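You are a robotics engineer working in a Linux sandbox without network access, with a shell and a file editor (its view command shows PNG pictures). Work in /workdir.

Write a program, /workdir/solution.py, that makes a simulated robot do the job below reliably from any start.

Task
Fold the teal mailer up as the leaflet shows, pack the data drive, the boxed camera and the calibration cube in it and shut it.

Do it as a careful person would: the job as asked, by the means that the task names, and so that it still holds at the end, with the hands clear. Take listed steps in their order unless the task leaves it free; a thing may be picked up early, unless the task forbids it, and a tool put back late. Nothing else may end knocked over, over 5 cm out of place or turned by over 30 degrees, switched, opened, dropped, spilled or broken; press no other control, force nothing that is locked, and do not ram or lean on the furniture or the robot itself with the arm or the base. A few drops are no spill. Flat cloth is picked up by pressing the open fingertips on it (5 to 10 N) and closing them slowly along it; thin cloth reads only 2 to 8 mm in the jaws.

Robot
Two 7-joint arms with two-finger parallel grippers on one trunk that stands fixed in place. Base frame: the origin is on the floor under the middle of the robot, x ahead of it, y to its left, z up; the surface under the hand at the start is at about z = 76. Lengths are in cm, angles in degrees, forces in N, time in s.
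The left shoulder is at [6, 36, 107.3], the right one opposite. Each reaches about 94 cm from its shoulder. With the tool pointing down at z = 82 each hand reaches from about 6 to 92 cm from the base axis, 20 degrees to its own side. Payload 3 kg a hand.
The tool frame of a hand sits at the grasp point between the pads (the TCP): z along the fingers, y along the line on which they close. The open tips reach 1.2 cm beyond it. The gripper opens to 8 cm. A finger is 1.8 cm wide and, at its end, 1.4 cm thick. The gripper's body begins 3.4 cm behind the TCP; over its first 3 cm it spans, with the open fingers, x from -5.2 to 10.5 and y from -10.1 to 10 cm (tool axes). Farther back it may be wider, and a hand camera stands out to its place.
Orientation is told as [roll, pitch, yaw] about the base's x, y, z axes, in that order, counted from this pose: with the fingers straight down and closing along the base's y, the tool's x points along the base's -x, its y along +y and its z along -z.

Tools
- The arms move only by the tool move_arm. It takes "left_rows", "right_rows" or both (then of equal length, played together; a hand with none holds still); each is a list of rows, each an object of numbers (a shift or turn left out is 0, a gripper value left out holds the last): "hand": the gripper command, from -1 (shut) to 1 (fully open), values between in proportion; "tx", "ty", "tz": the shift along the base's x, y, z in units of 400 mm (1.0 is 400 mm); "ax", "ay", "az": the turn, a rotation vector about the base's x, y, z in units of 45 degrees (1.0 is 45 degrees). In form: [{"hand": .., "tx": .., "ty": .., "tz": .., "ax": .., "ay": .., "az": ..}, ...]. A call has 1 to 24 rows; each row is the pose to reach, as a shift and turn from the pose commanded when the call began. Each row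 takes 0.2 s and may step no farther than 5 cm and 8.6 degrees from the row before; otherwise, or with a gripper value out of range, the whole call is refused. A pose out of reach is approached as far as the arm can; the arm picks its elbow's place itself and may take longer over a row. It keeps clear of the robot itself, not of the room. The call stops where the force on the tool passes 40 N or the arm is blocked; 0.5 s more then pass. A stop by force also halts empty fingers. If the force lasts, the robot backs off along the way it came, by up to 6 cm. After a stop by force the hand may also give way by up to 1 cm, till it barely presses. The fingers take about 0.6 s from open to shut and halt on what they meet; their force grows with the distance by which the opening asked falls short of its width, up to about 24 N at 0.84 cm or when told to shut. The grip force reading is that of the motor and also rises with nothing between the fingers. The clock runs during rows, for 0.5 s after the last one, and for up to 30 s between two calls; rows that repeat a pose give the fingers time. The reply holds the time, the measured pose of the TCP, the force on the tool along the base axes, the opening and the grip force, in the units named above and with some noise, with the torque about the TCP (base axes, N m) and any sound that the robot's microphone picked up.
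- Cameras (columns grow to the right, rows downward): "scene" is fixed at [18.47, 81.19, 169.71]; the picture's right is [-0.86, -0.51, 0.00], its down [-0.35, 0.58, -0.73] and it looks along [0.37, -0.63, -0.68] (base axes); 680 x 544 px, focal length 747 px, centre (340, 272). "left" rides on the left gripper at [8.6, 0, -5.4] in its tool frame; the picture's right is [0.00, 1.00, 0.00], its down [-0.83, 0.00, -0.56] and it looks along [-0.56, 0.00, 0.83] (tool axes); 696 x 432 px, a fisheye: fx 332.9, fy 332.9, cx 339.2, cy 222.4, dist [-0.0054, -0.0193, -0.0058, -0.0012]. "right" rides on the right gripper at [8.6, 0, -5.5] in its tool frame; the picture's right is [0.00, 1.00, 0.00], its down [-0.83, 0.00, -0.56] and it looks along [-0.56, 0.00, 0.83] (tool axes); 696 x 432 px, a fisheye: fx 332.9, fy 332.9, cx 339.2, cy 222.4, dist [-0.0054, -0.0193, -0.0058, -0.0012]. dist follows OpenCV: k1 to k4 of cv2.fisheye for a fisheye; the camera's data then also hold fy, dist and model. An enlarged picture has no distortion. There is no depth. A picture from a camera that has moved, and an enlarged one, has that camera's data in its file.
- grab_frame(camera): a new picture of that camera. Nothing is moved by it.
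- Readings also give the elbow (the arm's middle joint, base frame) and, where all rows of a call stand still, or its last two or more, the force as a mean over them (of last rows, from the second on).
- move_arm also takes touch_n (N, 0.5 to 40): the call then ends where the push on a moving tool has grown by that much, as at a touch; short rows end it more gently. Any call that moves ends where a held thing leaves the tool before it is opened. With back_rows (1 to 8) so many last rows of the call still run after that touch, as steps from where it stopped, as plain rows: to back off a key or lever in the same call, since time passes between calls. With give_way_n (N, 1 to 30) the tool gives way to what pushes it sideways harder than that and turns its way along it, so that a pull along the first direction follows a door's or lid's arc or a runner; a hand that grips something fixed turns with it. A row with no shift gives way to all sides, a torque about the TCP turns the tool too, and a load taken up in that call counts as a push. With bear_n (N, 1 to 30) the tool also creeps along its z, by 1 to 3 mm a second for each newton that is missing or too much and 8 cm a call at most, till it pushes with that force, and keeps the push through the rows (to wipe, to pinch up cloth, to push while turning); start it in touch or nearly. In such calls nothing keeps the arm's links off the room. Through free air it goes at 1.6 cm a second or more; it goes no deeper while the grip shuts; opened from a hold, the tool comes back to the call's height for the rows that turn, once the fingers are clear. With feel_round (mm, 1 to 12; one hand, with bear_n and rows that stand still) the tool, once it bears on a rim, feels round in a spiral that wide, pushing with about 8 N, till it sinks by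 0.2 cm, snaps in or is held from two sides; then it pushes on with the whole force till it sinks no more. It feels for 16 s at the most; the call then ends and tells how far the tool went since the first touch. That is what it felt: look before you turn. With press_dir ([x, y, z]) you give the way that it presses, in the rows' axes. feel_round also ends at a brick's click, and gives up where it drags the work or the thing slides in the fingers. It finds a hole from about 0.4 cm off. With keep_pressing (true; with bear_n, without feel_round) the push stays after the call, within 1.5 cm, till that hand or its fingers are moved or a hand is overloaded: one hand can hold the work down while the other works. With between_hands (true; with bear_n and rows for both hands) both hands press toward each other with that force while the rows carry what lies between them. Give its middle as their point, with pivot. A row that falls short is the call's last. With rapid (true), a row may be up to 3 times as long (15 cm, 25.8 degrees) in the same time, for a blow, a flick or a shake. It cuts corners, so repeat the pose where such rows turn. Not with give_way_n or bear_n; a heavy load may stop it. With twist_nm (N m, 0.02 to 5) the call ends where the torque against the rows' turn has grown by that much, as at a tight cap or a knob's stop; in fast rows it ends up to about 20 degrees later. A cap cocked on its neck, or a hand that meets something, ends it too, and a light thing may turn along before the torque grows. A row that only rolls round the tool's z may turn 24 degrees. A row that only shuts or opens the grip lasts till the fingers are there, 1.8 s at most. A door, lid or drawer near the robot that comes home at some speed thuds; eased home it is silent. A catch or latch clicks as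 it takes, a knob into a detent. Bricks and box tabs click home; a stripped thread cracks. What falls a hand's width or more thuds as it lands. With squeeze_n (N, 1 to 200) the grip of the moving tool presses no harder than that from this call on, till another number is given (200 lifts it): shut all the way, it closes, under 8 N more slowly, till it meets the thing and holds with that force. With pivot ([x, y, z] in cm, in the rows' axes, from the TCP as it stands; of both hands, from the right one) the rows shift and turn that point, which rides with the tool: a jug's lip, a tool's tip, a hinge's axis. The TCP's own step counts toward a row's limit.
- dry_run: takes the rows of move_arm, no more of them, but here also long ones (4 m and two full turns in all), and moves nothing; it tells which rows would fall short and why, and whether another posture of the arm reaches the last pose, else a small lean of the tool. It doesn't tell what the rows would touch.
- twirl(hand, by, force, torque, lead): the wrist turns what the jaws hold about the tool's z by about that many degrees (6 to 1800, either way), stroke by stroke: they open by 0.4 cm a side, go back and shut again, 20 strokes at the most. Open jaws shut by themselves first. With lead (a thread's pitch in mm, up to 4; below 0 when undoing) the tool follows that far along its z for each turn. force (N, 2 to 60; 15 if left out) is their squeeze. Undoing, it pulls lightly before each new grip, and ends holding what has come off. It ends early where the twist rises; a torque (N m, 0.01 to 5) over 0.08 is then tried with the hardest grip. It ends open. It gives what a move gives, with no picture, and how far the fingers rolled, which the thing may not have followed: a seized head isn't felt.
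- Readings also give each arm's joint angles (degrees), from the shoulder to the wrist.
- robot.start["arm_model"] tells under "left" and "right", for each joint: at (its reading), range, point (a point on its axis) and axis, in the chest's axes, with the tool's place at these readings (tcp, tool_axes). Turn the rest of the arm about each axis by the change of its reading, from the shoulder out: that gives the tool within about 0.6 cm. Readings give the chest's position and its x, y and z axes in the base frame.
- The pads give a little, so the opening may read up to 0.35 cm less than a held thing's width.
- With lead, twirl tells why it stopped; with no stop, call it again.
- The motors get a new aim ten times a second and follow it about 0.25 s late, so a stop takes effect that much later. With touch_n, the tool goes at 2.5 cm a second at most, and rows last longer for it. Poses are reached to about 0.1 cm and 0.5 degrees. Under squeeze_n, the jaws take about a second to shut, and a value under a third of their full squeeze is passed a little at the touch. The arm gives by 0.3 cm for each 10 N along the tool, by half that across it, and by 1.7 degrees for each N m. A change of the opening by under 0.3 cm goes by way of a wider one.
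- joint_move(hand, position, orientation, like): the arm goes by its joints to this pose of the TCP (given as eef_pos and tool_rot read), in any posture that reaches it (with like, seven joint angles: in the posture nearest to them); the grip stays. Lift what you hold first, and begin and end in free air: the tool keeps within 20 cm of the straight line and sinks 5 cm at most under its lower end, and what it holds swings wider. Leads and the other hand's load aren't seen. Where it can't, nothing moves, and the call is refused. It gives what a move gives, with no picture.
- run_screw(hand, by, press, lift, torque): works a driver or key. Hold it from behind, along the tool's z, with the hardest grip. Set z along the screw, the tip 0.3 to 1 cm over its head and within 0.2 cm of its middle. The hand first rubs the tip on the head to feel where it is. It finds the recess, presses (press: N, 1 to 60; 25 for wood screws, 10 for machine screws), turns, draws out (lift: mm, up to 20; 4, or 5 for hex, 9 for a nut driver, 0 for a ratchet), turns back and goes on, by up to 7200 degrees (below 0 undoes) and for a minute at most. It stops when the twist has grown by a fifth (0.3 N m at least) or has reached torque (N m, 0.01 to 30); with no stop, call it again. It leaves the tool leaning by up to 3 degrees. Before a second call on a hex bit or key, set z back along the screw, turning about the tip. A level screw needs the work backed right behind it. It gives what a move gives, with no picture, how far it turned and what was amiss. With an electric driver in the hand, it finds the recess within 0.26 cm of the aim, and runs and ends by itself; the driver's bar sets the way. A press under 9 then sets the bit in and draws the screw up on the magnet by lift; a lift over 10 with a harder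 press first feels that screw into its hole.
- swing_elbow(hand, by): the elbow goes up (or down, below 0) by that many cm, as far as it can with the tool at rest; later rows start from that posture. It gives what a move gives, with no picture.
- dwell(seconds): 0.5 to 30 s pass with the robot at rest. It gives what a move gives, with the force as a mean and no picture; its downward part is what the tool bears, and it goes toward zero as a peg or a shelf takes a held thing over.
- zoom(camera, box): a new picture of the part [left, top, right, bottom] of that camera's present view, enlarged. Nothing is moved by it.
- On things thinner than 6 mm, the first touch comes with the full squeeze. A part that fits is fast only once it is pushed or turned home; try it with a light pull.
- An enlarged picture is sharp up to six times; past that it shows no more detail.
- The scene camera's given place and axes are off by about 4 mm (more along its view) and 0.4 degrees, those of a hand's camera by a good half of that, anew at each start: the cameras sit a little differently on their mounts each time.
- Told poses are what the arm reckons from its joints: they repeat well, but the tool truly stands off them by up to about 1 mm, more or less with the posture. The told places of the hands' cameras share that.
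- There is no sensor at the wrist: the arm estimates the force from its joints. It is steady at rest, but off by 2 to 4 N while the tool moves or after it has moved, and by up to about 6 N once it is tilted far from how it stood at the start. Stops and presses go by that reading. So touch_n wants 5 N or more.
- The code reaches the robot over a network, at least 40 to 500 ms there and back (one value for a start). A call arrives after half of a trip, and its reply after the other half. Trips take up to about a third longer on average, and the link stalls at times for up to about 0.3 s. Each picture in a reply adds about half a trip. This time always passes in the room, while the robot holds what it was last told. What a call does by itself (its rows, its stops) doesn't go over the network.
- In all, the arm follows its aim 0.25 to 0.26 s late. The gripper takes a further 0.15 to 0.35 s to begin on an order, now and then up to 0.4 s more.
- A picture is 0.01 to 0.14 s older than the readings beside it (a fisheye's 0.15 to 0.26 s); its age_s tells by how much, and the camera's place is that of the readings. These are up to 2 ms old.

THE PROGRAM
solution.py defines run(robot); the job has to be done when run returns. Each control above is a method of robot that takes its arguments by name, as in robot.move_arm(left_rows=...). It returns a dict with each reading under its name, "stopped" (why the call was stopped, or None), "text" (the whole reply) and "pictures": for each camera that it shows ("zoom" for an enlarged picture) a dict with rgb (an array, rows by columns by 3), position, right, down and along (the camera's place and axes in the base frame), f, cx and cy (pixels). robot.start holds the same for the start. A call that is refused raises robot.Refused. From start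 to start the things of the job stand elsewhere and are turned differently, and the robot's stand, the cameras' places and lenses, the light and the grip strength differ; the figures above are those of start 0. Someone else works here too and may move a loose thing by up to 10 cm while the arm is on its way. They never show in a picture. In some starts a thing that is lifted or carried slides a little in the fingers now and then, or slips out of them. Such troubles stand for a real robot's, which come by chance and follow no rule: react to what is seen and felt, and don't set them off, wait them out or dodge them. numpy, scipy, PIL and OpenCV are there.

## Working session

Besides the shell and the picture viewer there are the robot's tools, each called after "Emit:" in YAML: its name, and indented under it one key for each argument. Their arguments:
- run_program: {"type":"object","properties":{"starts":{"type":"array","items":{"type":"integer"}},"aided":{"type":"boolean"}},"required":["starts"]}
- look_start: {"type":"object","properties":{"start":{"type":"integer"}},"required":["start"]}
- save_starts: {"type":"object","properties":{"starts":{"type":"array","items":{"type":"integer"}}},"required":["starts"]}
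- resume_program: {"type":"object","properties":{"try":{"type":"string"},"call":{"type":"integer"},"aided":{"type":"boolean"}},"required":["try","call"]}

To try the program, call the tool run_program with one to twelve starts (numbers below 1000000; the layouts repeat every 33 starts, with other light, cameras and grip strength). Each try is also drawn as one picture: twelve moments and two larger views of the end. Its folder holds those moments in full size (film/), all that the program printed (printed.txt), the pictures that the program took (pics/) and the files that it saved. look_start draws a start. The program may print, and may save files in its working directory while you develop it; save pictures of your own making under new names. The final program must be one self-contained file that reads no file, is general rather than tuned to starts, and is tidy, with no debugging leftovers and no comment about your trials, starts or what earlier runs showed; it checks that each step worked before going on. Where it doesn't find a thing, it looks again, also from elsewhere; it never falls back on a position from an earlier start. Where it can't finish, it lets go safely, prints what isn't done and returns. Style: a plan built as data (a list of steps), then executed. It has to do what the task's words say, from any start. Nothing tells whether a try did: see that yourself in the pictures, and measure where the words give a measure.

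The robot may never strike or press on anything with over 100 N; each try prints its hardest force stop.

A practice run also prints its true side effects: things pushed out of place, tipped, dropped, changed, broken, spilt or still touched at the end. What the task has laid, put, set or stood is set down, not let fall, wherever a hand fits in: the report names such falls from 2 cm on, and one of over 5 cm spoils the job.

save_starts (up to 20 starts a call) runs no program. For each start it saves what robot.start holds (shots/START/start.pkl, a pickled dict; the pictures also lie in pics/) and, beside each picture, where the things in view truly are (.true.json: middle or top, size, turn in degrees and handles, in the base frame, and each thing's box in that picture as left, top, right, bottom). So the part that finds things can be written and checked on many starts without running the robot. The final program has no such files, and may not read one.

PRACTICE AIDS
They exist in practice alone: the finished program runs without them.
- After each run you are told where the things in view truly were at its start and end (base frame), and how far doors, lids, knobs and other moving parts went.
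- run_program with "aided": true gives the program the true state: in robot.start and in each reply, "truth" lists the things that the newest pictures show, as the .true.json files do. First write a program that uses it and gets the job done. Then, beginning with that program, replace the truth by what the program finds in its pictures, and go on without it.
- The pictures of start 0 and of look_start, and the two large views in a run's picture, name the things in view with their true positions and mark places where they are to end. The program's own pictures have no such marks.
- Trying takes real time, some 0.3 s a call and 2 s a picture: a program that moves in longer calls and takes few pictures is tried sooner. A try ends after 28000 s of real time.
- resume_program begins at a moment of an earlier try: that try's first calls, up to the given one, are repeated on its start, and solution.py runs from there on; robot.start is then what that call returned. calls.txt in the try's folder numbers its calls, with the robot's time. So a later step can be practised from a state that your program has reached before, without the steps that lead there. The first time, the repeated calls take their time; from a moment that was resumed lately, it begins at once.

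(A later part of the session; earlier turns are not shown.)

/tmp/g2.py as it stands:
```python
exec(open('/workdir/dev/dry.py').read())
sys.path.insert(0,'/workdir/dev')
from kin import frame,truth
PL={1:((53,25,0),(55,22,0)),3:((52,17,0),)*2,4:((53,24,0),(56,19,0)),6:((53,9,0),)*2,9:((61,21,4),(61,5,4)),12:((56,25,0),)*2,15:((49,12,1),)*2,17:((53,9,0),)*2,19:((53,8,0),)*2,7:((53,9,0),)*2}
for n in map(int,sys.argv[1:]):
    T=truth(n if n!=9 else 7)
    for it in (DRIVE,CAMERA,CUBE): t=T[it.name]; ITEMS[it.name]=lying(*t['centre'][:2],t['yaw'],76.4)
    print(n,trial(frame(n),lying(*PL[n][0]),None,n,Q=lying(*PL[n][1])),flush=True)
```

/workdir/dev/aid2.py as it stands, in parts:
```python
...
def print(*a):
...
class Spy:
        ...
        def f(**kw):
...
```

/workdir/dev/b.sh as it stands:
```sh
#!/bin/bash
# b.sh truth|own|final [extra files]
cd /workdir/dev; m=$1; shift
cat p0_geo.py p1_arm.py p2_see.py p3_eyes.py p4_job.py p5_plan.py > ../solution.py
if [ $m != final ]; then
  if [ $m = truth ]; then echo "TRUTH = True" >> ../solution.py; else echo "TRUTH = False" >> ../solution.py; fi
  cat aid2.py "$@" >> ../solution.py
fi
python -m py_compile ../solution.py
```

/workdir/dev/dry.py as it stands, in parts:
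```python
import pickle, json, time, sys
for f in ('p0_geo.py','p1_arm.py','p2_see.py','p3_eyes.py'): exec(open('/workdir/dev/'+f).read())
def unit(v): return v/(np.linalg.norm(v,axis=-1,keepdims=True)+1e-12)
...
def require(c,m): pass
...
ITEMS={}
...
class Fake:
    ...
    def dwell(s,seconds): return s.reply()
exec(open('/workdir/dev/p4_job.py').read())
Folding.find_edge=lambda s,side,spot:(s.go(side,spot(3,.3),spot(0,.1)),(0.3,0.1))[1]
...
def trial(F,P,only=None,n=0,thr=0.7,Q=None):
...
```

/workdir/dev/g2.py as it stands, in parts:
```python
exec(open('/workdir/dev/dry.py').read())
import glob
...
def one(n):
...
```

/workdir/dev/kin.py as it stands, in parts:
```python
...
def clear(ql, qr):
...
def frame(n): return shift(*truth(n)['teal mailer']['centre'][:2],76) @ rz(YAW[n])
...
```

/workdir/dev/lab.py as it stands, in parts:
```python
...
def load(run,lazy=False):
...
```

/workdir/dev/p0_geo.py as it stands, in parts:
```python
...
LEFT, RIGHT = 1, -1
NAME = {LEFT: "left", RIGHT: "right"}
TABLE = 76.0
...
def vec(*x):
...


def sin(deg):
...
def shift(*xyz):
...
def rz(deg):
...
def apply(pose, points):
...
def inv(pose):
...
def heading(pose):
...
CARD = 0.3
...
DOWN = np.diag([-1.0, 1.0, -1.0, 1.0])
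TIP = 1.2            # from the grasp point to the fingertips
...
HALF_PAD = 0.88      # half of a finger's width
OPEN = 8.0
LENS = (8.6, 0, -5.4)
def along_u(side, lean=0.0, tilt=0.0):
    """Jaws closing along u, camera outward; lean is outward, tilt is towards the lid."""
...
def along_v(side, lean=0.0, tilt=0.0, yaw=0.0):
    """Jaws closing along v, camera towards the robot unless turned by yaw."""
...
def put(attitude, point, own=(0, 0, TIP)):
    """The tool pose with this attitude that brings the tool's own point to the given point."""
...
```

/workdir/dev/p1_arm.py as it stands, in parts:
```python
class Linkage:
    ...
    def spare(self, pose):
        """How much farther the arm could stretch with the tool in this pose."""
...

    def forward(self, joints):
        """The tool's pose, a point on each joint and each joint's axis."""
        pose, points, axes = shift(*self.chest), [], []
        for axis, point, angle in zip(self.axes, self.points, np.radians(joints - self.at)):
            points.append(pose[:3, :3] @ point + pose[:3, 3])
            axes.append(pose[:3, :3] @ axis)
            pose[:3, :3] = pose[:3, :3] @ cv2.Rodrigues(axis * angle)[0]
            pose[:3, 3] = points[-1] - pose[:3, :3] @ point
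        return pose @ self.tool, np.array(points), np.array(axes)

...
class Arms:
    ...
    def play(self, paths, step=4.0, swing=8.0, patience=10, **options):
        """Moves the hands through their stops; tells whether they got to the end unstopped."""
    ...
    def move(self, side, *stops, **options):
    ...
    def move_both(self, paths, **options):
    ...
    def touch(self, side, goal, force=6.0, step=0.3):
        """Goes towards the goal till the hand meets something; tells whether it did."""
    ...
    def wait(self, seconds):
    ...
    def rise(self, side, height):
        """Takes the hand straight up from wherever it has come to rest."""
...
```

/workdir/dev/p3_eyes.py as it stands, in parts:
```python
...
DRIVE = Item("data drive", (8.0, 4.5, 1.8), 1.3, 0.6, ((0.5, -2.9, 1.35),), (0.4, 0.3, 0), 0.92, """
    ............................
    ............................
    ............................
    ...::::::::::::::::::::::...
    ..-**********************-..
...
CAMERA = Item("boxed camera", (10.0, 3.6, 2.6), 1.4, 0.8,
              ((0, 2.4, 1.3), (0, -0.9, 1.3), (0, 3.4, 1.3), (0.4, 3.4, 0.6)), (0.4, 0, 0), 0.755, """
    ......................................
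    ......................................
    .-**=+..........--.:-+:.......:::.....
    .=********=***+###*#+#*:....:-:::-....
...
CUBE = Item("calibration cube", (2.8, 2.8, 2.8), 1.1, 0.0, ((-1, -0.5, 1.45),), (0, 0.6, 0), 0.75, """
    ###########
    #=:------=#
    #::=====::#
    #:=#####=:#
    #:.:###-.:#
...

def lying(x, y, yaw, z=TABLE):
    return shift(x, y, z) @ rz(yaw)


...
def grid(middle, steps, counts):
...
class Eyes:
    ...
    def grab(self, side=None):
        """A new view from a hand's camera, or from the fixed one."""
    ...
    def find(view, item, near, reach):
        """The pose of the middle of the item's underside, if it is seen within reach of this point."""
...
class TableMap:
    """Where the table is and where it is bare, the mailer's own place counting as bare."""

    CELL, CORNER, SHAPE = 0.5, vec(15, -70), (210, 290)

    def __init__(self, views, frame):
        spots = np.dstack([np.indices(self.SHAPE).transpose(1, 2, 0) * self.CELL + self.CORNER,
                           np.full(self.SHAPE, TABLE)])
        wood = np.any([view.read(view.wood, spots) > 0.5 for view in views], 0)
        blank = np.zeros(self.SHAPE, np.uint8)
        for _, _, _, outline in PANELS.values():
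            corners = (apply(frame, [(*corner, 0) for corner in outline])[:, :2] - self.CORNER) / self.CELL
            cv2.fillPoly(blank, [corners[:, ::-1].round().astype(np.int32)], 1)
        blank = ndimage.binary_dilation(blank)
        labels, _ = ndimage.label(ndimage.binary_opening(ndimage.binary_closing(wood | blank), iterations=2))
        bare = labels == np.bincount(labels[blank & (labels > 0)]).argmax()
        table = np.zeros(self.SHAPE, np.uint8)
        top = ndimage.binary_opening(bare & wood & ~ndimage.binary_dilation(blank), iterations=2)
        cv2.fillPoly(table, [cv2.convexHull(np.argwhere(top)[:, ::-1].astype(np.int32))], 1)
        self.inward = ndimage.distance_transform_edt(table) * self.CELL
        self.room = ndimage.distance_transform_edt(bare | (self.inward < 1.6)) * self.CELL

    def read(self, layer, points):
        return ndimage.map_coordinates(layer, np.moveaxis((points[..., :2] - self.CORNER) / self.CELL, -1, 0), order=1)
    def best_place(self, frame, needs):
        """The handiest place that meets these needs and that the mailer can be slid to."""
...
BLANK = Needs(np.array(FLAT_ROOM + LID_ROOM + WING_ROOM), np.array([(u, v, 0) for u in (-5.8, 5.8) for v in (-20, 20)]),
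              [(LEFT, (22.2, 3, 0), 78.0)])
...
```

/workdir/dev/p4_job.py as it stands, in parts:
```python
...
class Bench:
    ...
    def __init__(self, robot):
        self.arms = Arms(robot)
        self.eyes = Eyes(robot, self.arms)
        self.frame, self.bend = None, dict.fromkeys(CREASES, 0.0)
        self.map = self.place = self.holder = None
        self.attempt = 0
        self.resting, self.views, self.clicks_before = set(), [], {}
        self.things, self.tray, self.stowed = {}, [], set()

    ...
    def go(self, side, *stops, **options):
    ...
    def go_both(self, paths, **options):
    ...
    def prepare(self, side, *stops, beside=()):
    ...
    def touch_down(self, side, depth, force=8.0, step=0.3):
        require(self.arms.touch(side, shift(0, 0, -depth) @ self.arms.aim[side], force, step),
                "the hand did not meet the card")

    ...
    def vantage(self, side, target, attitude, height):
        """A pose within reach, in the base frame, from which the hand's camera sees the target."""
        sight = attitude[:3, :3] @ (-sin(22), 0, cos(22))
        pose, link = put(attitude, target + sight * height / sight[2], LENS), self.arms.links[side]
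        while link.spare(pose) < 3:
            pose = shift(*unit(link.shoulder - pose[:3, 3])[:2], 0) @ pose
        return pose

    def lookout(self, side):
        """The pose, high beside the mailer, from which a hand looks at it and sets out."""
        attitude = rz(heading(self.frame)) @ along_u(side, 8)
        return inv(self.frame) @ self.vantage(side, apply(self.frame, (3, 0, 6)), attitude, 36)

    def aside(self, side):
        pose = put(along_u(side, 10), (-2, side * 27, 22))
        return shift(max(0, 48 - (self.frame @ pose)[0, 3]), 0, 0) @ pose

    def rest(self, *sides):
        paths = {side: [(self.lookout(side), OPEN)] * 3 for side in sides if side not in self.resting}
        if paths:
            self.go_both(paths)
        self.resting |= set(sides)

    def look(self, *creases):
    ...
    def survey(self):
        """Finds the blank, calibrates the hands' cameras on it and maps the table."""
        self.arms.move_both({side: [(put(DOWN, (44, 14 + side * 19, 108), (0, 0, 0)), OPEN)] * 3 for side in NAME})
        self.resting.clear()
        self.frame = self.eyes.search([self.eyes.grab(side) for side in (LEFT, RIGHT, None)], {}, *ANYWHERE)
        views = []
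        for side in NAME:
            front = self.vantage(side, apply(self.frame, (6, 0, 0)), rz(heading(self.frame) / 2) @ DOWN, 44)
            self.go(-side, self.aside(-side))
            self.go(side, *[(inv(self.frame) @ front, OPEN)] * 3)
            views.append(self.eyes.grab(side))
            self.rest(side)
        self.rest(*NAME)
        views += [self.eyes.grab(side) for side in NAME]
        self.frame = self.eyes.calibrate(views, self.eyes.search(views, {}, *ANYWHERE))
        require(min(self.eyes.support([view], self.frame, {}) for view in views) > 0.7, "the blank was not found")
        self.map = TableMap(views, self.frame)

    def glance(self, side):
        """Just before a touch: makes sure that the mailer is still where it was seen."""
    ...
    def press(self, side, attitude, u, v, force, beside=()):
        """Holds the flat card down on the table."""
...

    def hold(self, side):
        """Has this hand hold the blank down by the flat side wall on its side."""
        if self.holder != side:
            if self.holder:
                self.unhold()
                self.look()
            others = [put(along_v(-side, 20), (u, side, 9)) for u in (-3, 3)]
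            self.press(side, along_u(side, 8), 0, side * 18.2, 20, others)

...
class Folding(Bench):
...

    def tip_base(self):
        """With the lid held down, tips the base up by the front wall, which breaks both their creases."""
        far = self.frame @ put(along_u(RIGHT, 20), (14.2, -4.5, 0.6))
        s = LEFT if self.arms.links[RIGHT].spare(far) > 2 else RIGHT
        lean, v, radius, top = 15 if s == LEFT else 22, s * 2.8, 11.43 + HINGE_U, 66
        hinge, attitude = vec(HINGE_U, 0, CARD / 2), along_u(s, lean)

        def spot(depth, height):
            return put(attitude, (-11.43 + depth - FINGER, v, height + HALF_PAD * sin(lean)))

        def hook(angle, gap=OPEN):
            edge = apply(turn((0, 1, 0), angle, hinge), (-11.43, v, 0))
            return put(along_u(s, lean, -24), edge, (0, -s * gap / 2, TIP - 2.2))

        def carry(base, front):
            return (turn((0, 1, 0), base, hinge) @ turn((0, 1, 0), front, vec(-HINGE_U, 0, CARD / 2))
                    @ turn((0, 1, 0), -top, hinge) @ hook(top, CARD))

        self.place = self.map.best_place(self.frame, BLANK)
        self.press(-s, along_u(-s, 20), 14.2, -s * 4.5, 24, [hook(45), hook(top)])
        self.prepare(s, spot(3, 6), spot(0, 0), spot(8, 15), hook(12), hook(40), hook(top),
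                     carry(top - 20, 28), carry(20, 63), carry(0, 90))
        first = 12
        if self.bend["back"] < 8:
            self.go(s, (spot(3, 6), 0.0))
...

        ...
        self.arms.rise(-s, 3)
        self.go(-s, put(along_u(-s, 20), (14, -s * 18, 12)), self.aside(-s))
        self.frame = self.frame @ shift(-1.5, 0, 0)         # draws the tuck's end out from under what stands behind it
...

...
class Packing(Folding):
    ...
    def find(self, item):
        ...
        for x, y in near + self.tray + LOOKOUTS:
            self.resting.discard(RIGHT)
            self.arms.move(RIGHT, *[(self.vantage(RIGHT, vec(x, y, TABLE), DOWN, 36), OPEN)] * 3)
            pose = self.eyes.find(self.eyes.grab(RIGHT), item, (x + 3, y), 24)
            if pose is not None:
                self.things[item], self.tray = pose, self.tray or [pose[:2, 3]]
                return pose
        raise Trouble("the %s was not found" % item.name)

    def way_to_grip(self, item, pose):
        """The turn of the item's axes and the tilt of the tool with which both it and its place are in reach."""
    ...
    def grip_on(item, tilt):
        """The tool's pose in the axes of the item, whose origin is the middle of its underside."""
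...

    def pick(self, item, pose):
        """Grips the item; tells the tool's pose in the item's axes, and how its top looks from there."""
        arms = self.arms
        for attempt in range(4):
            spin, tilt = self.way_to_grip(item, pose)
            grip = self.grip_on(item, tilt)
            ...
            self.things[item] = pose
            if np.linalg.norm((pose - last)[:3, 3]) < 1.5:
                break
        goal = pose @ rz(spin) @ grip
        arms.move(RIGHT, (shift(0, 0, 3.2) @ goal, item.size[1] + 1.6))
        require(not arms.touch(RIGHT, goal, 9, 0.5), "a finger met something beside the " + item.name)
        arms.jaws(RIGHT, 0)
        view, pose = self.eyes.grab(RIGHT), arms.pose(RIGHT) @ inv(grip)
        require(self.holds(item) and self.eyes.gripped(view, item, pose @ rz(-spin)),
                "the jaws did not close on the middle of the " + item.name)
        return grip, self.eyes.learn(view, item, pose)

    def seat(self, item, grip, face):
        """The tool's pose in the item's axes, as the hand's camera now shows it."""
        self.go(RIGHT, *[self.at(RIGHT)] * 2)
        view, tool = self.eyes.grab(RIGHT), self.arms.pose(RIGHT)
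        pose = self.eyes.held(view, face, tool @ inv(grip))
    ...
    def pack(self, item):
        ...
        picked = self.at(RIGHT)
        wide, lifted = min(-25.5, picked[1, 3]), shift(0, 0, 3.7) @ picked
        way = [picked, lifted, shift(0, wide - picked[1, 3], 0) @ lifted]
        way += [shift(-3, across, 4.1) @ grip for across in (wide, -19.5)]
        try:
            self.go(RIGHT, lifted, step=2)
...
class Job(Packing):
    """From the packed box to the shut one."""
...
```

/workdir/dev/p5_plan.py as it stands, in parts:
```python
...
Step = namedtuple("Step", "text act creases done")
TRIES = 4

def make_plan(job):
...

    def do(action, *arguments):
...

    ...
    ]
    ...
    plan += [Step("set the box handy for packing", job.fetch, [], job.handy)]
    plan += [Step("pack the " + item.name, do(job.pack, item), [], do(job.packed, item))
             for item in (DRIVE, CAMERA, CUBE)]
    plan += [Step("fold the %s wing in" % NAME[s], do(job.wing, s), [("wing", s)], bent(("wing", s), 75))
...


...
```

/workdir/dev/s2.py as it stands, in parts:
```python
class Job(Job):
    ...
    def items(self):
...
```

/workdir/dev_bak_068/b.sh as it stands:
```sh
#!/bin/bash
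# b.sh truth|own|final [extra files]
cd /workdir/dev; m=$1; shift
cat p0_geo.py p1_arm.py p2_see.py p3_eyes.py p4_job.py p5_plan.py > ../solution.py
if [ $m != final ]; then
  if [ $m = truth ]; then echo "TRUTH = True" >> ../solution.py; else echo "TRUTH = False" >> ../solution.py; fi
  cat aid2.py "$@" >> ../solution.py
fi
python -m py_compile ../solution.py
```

```bash
cd /workdir/dev; python - <<'E'
s=open('p4_job.py').read()
def rep(a,b,n=1):
    global s
    assert s.count(a)==n,(s.count(a),a); s=s.replace(a,b)
# tolerant looks
rep('''    def rest(self, *sides):
        paths = {side: [(self.lookout(side), OPEN)] * 3 for side in sides if side not in self.resting}
        if paths:
            self.go_both(paths)
        self.resting |= set(sides)
''','''    def peer(self, poses):
        """Takes the hands as near as they get to these poses for looking, which are in the base frame."""
        self.resting -= set(poses)
        self.arms.play({side: [(pose, OPEN)] * 3 for side, pose in poses.items()})
        require(not self.arms.reading["stopped"], self.arms.reading["stopped"])

    def rest(self, *sides):
        poses = {side: self.lookout(side) for side in sides if side not in self.resting}
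        if poses:
            self.peer(poses)
        self.resting |= set(sides)
''')
rep('''        return inv(self.frame) @ self.vantage(side, apply(self.frame, (3, 0, 6)), attitude, 36)''',
    '''        return self.vantage(side, apply(self.frame, (3, 0, 6)), attitude, 36)''')
rep('''        self.arms.move_both({side: [(put(DOWN, (44, 14 + side * 19, 108), (0, 0, 0)), OPEN)] * 3 for side in NAME})
        self.resting.clear()
''','''        self.peer({side: put(DOWN, (44, 14 + side * 19, 108), (0, 0, 0)) for side in NAME})
''')
rep('''            self.go(side, *[(inv(self.frame) @ front, OPEN)] * 3)
''','''            self.peer({side: front})
''')
rep('''            self.resting.discard(RIGHT)
            self.arms.move(RIGHT, *[(self.vantage(RIGHT, vec(x, y, TABLE), DOWN, 36), OPEN)] * 3)
            pose = self.eyes.find(self.eyes.grab(RIGHT), item, (x + 3, y), 24)
            if pose is not None:
                self.things[item], self.tray = pose, self.tray or [pose[:2, 3]]
                return pose
''','''            self.peer({RIGHT: self.vantage(RIGHT, vec(x, y, TABLE), DOWN, 36)})
            view = self.eyes.grab(RIGHT)
            pose = self.eyes.find(view, item, (x + 3, y), 24)
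            if pose is not None:
                later = {other: self.eyes.find(view, other, pose[:2, 3], 18) for other in ITEMS[ITEMS.index(item) + 1:]}
                self.things = {thing: seen for thing, seen in {item: pose, **later}.items() if seen is not None}
                self.tray = self.tray or [pose[:2, 3]]
                return pose
''')
# sliding the blank
rep('''    def tip_base(self):
        """With the lid held down, tips the base up by the front wall, which breaks both their creases."""
        far = self.frame @ put(along_u(RIGHT, 20), (14.2, -4.5, 0.6))
        s = LEFT if self.arms.links[RIGHT].spare(far) > 2 else RIGHT
''','''    def tipping_hand(self):
        """The hand that reaches the raised front edge while the other reaches the lid, if there is one."""
        for s in NAME:
            edge, lid = put(along_u(s, 20), (-4.3, s * 2.8, 14.8)), put(along_u(-s, 20), (14.2, -s * 4.5, 0.6))
            if self.arms.links[s].spare(self.frame @ edge) > 1 and self.arms.links[-s].spare(self.frame @ lid) > 2:
                return s
        return None

    def draw_nearer(self):
        """Strokes the blank towards the work place; it follows the fingertips for over half of their way."""
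        spot = put(along_v(LEFT), (3.5, 0, CARD))
        self.go(RIGHT, self.aside(RIGHT))
        self.prepare(LEFT, shift(0, 0, 12) @ spot, spot)
        self.go(LEFT, (shift(0, 0, 12) @ spot, OPEN))
        self.glance(LEFT)
        self.stroke(LEFT, self.frame @ spot, 10 * unit((self.place - self.frame)[:2, 3]), 0.2)
        self.frame = shift(*6 * unit((self.place - self.frame)[:2, 3]), 0) @ self.frame

    def tip_base(self):
        """With the lid held down, tips the base up by the front wall, which breaks both their creases."""
        self.place = self.map.best_place(self.frame, BLANK)
        s = self.tipping_hand()
        if s is None:
            self.draw_nearer()
            return
''')
rep('''        self.place = self.map.best_place(self.frame, BLANK)
        self.press(-s''','''        self.press(-s''')
rep('''    def hold(self, side):
''','''    def stroke(self, side, spot, way, depth):
        """Sets the shut fingertips on a thing, at this pose in the base frame, and draws it along the table."""
        self.arms.move(side, (self.arms.aim[side], 0.0), shift(0, 0, 5) @ spot, *[shift(0, 0, 1.5) @ spot] * 2)
        self.touch_down(side, 2.3, 7, 0.15)
        down = shift(0, 0, -depth) @ self.arms.aim[side]
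        self.arms.move(side, down, down, shift(*way, 0) @ down, step=0.3)
        self.arms.rise(side, 9)

    def hold(self, side):
''')
rep('''"the hand did not meet the card")''','''"the hand met nothing")''')
# crowded items
rep('''    def pick(self, item, pose):
''','''    def clearance(self, item, points):
        """How far each set of points is, at the least, from the box, its lid and the items that wait."""
        blocks = [(self.frame, (11.9, 19.4, 6.15)), (self.frame @ shift(6.2, 0, 0), (1.5, 26.2, 22))]
        blocks += [(pose, other.size) for other, pose in self.things.items() if other is not item]
        return np.min([(abs(apply(inv(pose), points)) - np.multiply(size, (0.5, 0.5, 1))).max(-1).min(-1)
                       for pose, size in blocks], 0)

    def way_out(self, item, pose, tool):
        """The shift of the item that gives the open hand room, or None if it has room or would gain none."""
        fingers = apply(tool, grid((0, 0, TIP), (HALF_PAD, item.size[1] / 4 + 1.3, 0), (1, 2, 0)))
        hand = np.vstack([fingers, apply(tool, grid((2.65, 0, -3.4), (1.96, 2, 0), (4, 5, 0)))])
        rim = apply(pose, grid((0, 0, 0), np.divide(item.size, 8), (4, 4, 0)))
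        snagged = self.snag is not None and np.linalg.norm((self.snag - pose)[:2, 3]) < 1
        if self.clearance(item, hand) > 0 and not snagged:
            return None
        ways = grid((0, 0, 0), (0.5, 0.5, 0), (18, 18, 0))[:, None]
        floor = self.map.amid if pose[2, 3] > TABLE + 0.1 else np.minimum(self.map.room, self.map.inward)
        length = np.linalg.norm(ways[:, 0], axis=1)
        lack = np.maximum(0, 1 - self.clearance(item, hand + ways))
        lack += np.maximum(0, 1.2 - self.map.read(floor, np.vstack([fingers, rim]) + ways).min(1)) / 2
        for k in (0.25, 0.5, 0.75, 1):
            lack += np.maximum(0, min(0.5, self.clearance(item, rim)) - self.clearance(item, rim + k * ways))
        best = (10 * lack + length + 99 * (snagged & (length < 1.5))).argmin()
        return ways[best, 0, :2] if length[best] else None

    def pick(self, item, pose):
''')
rep('''        for attempt in range(4):
            spin, tilt''','''        for attempt in range(6):
            spin, tilt''')
rep('''            if np.linalg.norm((pose - last)[:3, 3]) < 1.5:
                break
        goal = pose @ rz(spin) @ grip
        arms.move(RIGHT, (shift(0, 0, 3.2) @ goal, item.size[1] + 1.6))
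        require(not arms.touch(RIGHT, goal, 9, 0.5), "a finger met something beside the " + item.name)
''','''            goal = pose @ rz(spin) @ grip
            if np.linalg.norm((pose - last)[:3, 3]) < 1.5:
                way = self.way_out(item, pose, goal) if attempt < 4 else None
                if way is None:
                    break
                top = put(pose @ rz(spin) @ along_v(RIGHT, 0, -tilt) * (1, 1, 1, 0) + np.diag([0, 0, 0, 1]),
                          apply(pose, (0, 0, item.size[2])))
                self.stroke(RIGHT, top, way, 0.2)
                pose, self.snag = shift(*way, 0) @ pose, None
        arms.move(RIGHT, (shift(0, 0, 3.2) @ goal, item.size[1] + 1.6))
        self.snag = pose if arms.touch(RIGHT, goal, 9, 0.5) else None
        require(self.snag is None, "a finger met something beside the " + item.name)
''')
rep('''                top = put(pose @ rz(spin) @ along_v(RIGHT, 0, -tilt) * (1, 1, 1, 0) + np.diag([0, 0, 0, 1]),
                          apply(pose, (0, 0, item.size[2])))
''','''                top = pose @ rz(spin) @ put(along_v(RIGHT, 0, -tilt), (0, 0, item.size[2] + HALF_PAD * sin(tilt)))
''')
rep('''self.map = self.place = self.holder = None''','''self.map = self.place = self.holder = self.snag = None''')
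rep('''        wide, lifted = min(-25.5, picked[1, 3]), shift(0, 0, 3.7) @ picked
        way = [picked, lifted, shift(0, wide - picked[1, 3], 0) @ lifted]
        way += [shift(-3, across, 4.1) @ grip for across in (wide, -19.5)]
''','''        lifted = shift(0, 0, 3.7) @ picked
        way = [picked, lifted, shift(0, min(0, -25.5 - picked[1, 3]), 0) @ lifted]
        way += [shift(u, v, 4.1) @ grip for u, v in ((1, -25.5), (-3, -19.5))]
''')
open('p4_job.py','w').write(s)
s=open('p3_eyes.py').read()
rep('''

def lying(''','''ITEMS = DRIVE, CAMERA, CUBE


def lying(''')
rep('''        self.room = ndimage.distance_transform_edt(bare | (self.inward < 1.6)) * self.CELL
''','''        self.room = ndimage.distance_transform_edt(bare | (self.inward < 1.6)) * self.CELL
        self.amid = ndimage.distance_transform_edt(~bare) * self.CELL
''')
rep('''    """Where the table is and where it is bare, the mailer's own place counting as bare."""''',
'''    """Distances from the table's edge (inward), from what stands on it (room) and from its bare top (amid).

    The mailer's own place counts as bare.
    """''')
open('p3_eyes.py','w').write(s)
s=open('p5_plan.py').read()
rep('TRIES = 4','TRIES = 6')
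rep('''    plan += [Step("pack the " + item.name, do(job.pack, item), [], do(job.packed, item))
             for item in (DRIVE, CAMERA, CUBE)]''','''    plan += [Step("pack the " + item.name, do(job.pack, item), [], do(job.packed, item)) for item in ITEMS]''')
open('p5_plan.py','w').write(s)
E
grep -n "lookout\|self.attempt\|ITEMS" p*.py dry.py g2.py; sed -n '/^CUBE/,/^def lying/p' p3_eyes.py | tail -6
```

```text
p3_eyes.py:107:ITEMS = DRIVE, CAMERA, CUBE
p4_job.py:13:        self.attempt = 0
p4_job.py:48:    def lookout(self, side):
p4_job.py:64:        poses = {side: self.lookout(side) for side in sides if side not in self.resting}
p4_job.py:376:        first, farthest = self.bend["back"] - 9, 98 + 4 * self.attempt
p4_job.py:430:        elif self.bend["outer", s] > 35 and self.attempt:
p4_job.py:488:                later = {other: self.eyes.find(view, other, pose[:2, 3], 18) for other in ITEMS[ITEMS.index(item) + 1:]}
p5_plan.py:30:    plan += [Step("pack the " + item.name, do(job.pack, item), [], do(job.packed, item)) for item in ITEMS]
dry.py:12:    def find(s,v,item,*a): return ITEMS[item.name]
dry.py:16:ITEMS={}
g2.py:12:    for it in (DRIVE,CAMERA,CUBE): x=T[it.name]; ITEMS[it.name]=lying(*x['centre'][:2],x['yaw'],76.4)
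    #=:::::::=#
    ###########""")
ITEMS = DRIVE, CAMERA, CUBE


def lying(x, y, yaw, z=TABLE):
```

```bash
cd /workdir/dev; export OMP_NUM_THREADS=1; python - <<'E'
s=open('p4_job.py').read()
def rep(a,b,n=1):
    global s
    assert s.count(a)==n,(s.count(a),a); s=s.replace(a,b)
rep('def stroke(self, side, spot, way, depth):','def slide(self, side, spot, way):')
rep('shift(0, 0, -depth) @ self.arms.aim[side]\n        self.arms.move','shift(0, 0, -0.2) @ self.arms.aim[side]\n        self.arms.move')
rep('self.stroke(RIGHT, top, way, 0.2)','self.slide(RIGHT, top, way)')
rep('''        spot = put(along_v(LEFT), (3.5, 0, CARD))
''','''        spot, way = put(along_v(LEFT), (3.5, 0, CARD)), unit((self.place - self.frame)[:2, 3])
''')
rep('''        self.stroke(LEFT, self.frame @ spot, 10 * unit((self.place - self.frame)[:2, 3]), 0.2)
        self.frame = shift(*6 * unit((self.place - self.frame)[:2, 3]), 0) @ self.frame
''','''        self.slide(LEFT, self.frame @ spot, 10 * way)
        self.frame = shift(*6 * way, 0) @ self.frame
''')
rep('"""Strokes the blank towards','"""Slides the blank towards')
rep('(HALF_PAD, item.size[1] / 4 + 1.3, 0), (1, 2, 0)))','(HALF_PAD, (item.size[1] / 2 + 2.6) / 4, 0), (1, 4, 0)))')
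open('p4_job.py','w').write(s)
E
sed -i 's/ITEMS/LAY/g' dry.py g2.py
cat > /tmp/cl.py <<'E'
exec(open('/workdir/dev/dry.py').read())
import glob,re
R=Fake(0); j=Job(R)
for n in list(range(28)):
    runs=sorted(glob.glob(f'/workdir/runs/06[0-7]_start{n}/data.pkl'))
    if not runs: continue
    D=pickle.load(open(runs[-1],'rb')); F0=D[3]['frame']; j.frame=F0
    sp=[[round(j.arms.links[s].spare(F0@put(along_u(s,20),(-4.3,s*2.8,14.8))),1),round(j.arms.links[-s].spare(F0@put(along_u(-s,20),(14.2,-s*4.5,.6))),1)] for s in NAME]
    out=[]
    for it in ITEMS:
        r=[r for r in D if r['step']=='pack the '+it.name]
        if not r: continue
        r=r[0]; j.frame=r['frame']; j.bend.update(r['ang'])
        j.things={o:lying(*r['things'][o.name]['centre'][:2],r['things'][o.name]['yaw'],76.38) for o in ITEMS[ITEMS.index(it):]}
        P=j.things[it]; spin,tilt=j.way_to_grip(it,P); tool=P@rz(spin)@j.grip_on(it,tilt)
        fingers = apply(tool, grid((0, 0, TIP), (HALF_PAD, (it.size[1] / 2 + 2.6) / 4, 0), (1, 4, 0))); body=apply(tool, grid((2.65, 0, -3.4), (1.96, 2, 0), (4, 5, 0)))
        out.append((float(round(j.clearance(it,fingers),1)),float(round(j.clearance(it,body),1))))
    print(n,np.array(sp).tolist(),out)
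E
python /tmp/cl.py; cat > /tmp/r21.py <<'E'
exec(open('/workdir/dev/dry.py').read())
for F in (lying(61,26.5,34),lying(64,32,0),lying(64,32,-30),lying(67,32,36),lying(67,15,0),lying(67,32,-36),lying(67,1,-36),lying(67,1,36),lying(43,1,-36),lying(43,1,36),lying(43,32,36),lying(43,32,-36)):
    print(F[:2,3],round(heading(F)),trial(F,lying(56,18,0),['tip'],0,0.6))
E
python /tmp/r21.py
```

```text
0 [[27.6, 16.2], [29.8, 8.9]] [(0.7, 2.3), (8.4, 3.0), (34.6, 27.2)]
1 [[38.0, 13.6], [15.4, 20.8]] [(0.7, 2.3), (6.7, 1.0), (21.6, 15.2)]
2 [[29.2, 1.8], [18.4, 11.4]] [(0.4, 2.3), (8.2, 3.0), (14.5, 6.1)]
3 [[27.3, 0.4], [6.5, 9.6]] [(0.7, 2.3), (8.5, 0.1), (22.7, 14.8)]
4 [[35.1, -4.0], [8.9, 15.9]] [(0.3, 2.3), (8.1, 3.0), (7.1, 0.5)]
5 [[28.7, 16.0], [22.8, 9.9]] [(0.7, 2.3), (8.4, 3.0), (26.9, 19.3)]
6 [[45.4, 14.8], [29.6, 27.6]] [(0.6, 2.3), (8.2, 3.0), (19.8, 12.6)]
7 [[23.2, 8.2], [17.5, 4.3]] [(0.3, 2.3), (8.2, 3.0), (10.7, 3.3)]
8 [[35.1, 7.3], [20.5, 16.1]] [(0.7, 2.3), (8.2, 3.0), (12.5, 5.4)]
9 [[27.0, -3.2], [13.1, 8.7]] [(0.7, 2.3), (8.5, 3.0), (25.4, 19.2)]
10 [[30.1, 8.3], [22.3, 11.3]] [(0.4, 2.3), (8.2, 3.0), (11.3, 3.9)]
11 [[33.0, -0.9], [14.2, 14.2]] [(0.6, 2.3), (8.4, 3.0), (25.7, 19.4)]
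12 [[24.9, -13.8], [0.9, 5.8]] [(0.7, 2.3), (8.4, 3.0), (19.9, 8.1)]
13 [[31.8, -0.8], [16.0, 14.0]] [(0.7, 2.3), (8.4, 3.0), (27.8, 20.4)]
14 [[23.4, 13.3], [17.3, 5.7]] [(0.4, 2.3), (8.2, 3.0), (14.4, 6.2)]
15 [[39.7, 11.6], [26.3, 21.5]] [(0.6, 2.3), (8.3, 3.0), (29.2, 19.2)]
16 [[26.9, 7.1], [21.8, 8.2]] [(0.7, 2.3), (8.4, 3.0), (19.7, 13.0)]
17 [[29.1, 1.7], [20.3, 14.5]] [(0.3, 2.3), (8.2, 3.0), (19.0, 11.6)]
18 [[32.7, 5.9], [21.2, 14.3]] [(0.7, 2.3), (8.4, 3.0), (17.3, 11.3)]
19 [[30.9, 20.1], [27.0, 11.9]] [(0.7, 2.3), (8.4, 3.0), (29.7, 22.3)]
[61.  26.5] 34 
[64. 32.] 0 
[64. 32.] -30  tipl:miss14.0,arm0.9,sp-3.1 tipr:arm1.0
[67. 32.] 36  tipr:miss136.9,lim1.0,sp-8.3
[67. 15.] 0 
[67. 32.] -36  tipl:arm0.7
[67.  1.] -36 
[67.  1.] 36  tipr:trunk0.6
[43.  1.] -36 
[43.  1.] 36 
[43. 32.] 36 
[43. 32.] -36  tipl:lim0.6
```

```bash
cd /workdir/dev; export OMP_NUM_THREADS=1; cat > /tmp/r22.py <<'E'
exec(open('/workdir/dev/dry.py').read())
om=Fake.move_arm
import traceback
def mv(s,left_rows=(),right_rows=(),**kw):
    s.sp={h:99 for h in NAME}; r=om(s,left_rows,right_rows,**kw)
    if min(s.sp.values())<1: print([f.name for f in traceback.extract_stack()][2:-3],len(left_rows),len(right_rows),{h:(round(s.sp[h],1),apply(inv(F),s.T[h][:3,3]).round(1).tolist()) for h in NAME if s.sp[h]<99})
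    return r
Fake.move_arm=mv
for F in (lying(64,32,-30),lying(67,32,36)): print(trial(F,lying(56,18,0),['tip'],0,0.5))
E
python /tmp/r22.py
```

```text
['tip_base', 'go', 'go_both'] 11 0 {1: (np.float64(-3.1), [-2.0, 27.2, 23.2])}
 tipl:miss14.0,arm0.9 tipr:arm1.0
['tip_base', 'draw_nearer', 'go', 'go_both'] 0 7 {-1: (np.float64(-8.3), [-2.0, -27.2, 23.2])}
['look', 'rest'] 14 14 {1: (np.float64(21.7), [-2.8, 9.9, 37.8]), -1: (np.float64(-6.2), [-17.7, -14.2, 37.9])}
 tipr:miss136.9,lim1.0,arm0.6,sp-6.2
```

```bash
cd /workdir/dev; export OMP_NUM_THREADS=1; python - <<'E'
s=open('p4_job.py').read()
def rep(a,b,n=1):
    global s
    assert s.count(a)==n,(s.count(a),a); s=s.replace(a,b)
rep('''        pose, link = put(attitude, target + sight * height / sight[2], LENS), self.arms.links[side]
        while link.spare(pose) < 3:
            pose = shift(*unit(link.shoulder - pose[:3, 3])[:2], 0) @ pose
        return pose
''','''        return self.arms.links[side].within_reach(put(attitude, target + sight * height / sight[2], LENS))
''')
rep('''        return shift(max(0, 48 - (self.frame @ pose)[0, 3]), 0, 0) @ pose
''','''        pose = self.frame @ shift(max(0, 48 - (self.frame @ pose)[0, 3]), 0, 0) @ pose
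        return inv(self.frame) @ self.arms.links[side].within_reach(pose)
''')
open('p4_job.py','w').write(s)
s=open('p1_arm.py').read()
rep('''    def forward(self, joints):''','''    def within_reach(self, pose):
        """This pose, drawn level towards the shoulder if it is too far out."""
        while self.spare(pose) < 3:
            pose = shift(*unit(self.shoulder - pose[:3, 3])[:2], 0) @ pose
        return pose

    def forward(self, joints):''')
open('p1_arm.py','w').write(s)
E
python /tmp/r21.py; python g2.py; ./b.sh own
```

```text
[61.  26.5] 34 
[64. 32.] 0 
[64. 32.] -30  tipl:miss14.0,arm0.9,sp-3.1 tipr:arm1.0
[67. 32.] 36 
[67. 15.] 0 
[67. 32.] -36  tipl:arm0.7
[67.  1.] -36 
[67.  1.] 36  tipr:trunk0.6
[43.  1.] -36 
[43.  1.] 36 
[43. 32.] 36 
[43. 32.] -36  tipl:lim0.6
0 (55,1,-16)(53,9,0)(53,9,0) 1.2s sLr:arm0.6 sRl:arm0.6
1 (46,27,-31)(47,21,0)(53,21,0) 1.2s sLr:arm0.6 sRl:lim0.7,arm0.6 shr:,sp0.8
2 (60,11,5)(53,11,0)(53,11,0) 1.2s sLr:arm0.6 sRl:arm0.6
3 (59,31,-23)(52,17,0)(52,17,0) 1.1s sLr:arm0.6 sRl:arm0.6
4 (56,29,1)(53,24,0)(56,17,0) 1.2s sLr:arm0.6 sRl:arm0.6
5 (55,12,-30)(53,9,0)(53,9,0) 1.1s sLr:arm0.6 sRl:arm0.6
6 (43,12,5)(52,10,0)(52,10,0) 1.2s tipl:lim0.8 ebLl:lim0.6 sLr:arm0.6 sRl:arm0.6 pcr:lim1.0,q60.6
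7 (62,13,-25)(53,9,0)(53,9,0) 1.2s sLr:arm0.6 sRl:arm0.6
8 (54,16,-5)(53,9,0)(53,9,0) 1.1s sLr:arm0.6 sRl:arm0.6 pcr:lim1.0
9 (64,15,5)(61,18,4)(60,9,0) 1.1s sLr:arm0.6 sRl:arm0.6
10 (57,10,-7)(53,9,0)(53,9,0) 1.1s sLr:arm0.6 sRl:arm0.6
11 (58,20,4)(56,14,0)(56,14,0) 1.1s sLr:arm0.6 sRl:arm0.6
12 (67,30,4)(55,23,0)(55,23,0) 1.1s ebRr:,sp-0.1 sLr:arm0.6 sRl:arm0.6
13 (59,15,9)(56,9,0)(56,9,0) 1.1s sLr:arm0.6 sRl:arm0.6
14 (59,15,-38)(53,15,0)(53,15,0) 1.2s sLr:arm0.6 sRl:arm0.6
15 (49,12,1)(49,6,0)(49,6,0) 1.1s sLr:arm0.6 sRl:arm0.6
16 (60,7,-8)(53,9,0)(53,9,0) 1.2s sLr:arm0.6 sRl:arm0.6
17 (59,5,18)(53,9,0)(53,9,0) 1.1s sLr:arm0.6 sRl:arm0.6 pcr:trunk1.0
18 (56,12,0)(56,12,0)(56,12,0) 1.1s sLr:arm0.6 sRl:arm0.6
```

```bash
cd /workdir/dev; export OMP_NUM_THREADS=1; python - <<'E'
s=open('p4_job.py').read()
def rep(a,b,n=1):
    global s
    assert s.count(a)==n,(s.count(a),a); s=s.replace(a,b)
rep('''        pose = self.frame @ shift(max(0, 48 - (self.frame @ pose)[0, 3]), 0, 0) @ pose
        return inv(self.frame) @ self.arms.links[side].within_reach(pose)
''','''        return self.reachable(side, shift(max(0, 48 - (self.frame @ pose)[0, 3]), 0, 0) @ pose)
''')
rep('''    def aside(self, side):
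''','''    def reachable(self, side, pose):
        return inv(self.frame) @ self.arms.links[side].within_reach(self.frame @ pose)

    def aside(self, side):
''')
rep('self.go(-s, put(along_u(-s, 20), (14, -s * 18, 12)), self.aside(-s))','self.go(-s, self.reachable(-s, put(along_u(-s, 20), (14, -s * 18, 12))), self.aside(-s))')
open('p4_job.py','w').write(s)
E
python /tmp/r21.py; ./b.sh own
```

```text
[61.  26.5] 34 
[64. 32.] 0 
[64. 32.] -30  tipl:arm0.9 tipr:arm1.0
[67. 32.] 36 
[67. 15.] 0 
[67. 32.] -36  tipl:arm0.7
[67.  1.] -36 
[67.  1.] 36  tipr:trunk0.6
[43.  1.] -36 
[43.  1.] 36 
[43. 32.] 36 
[43. 32.] -36  tipl:lim0.6
```

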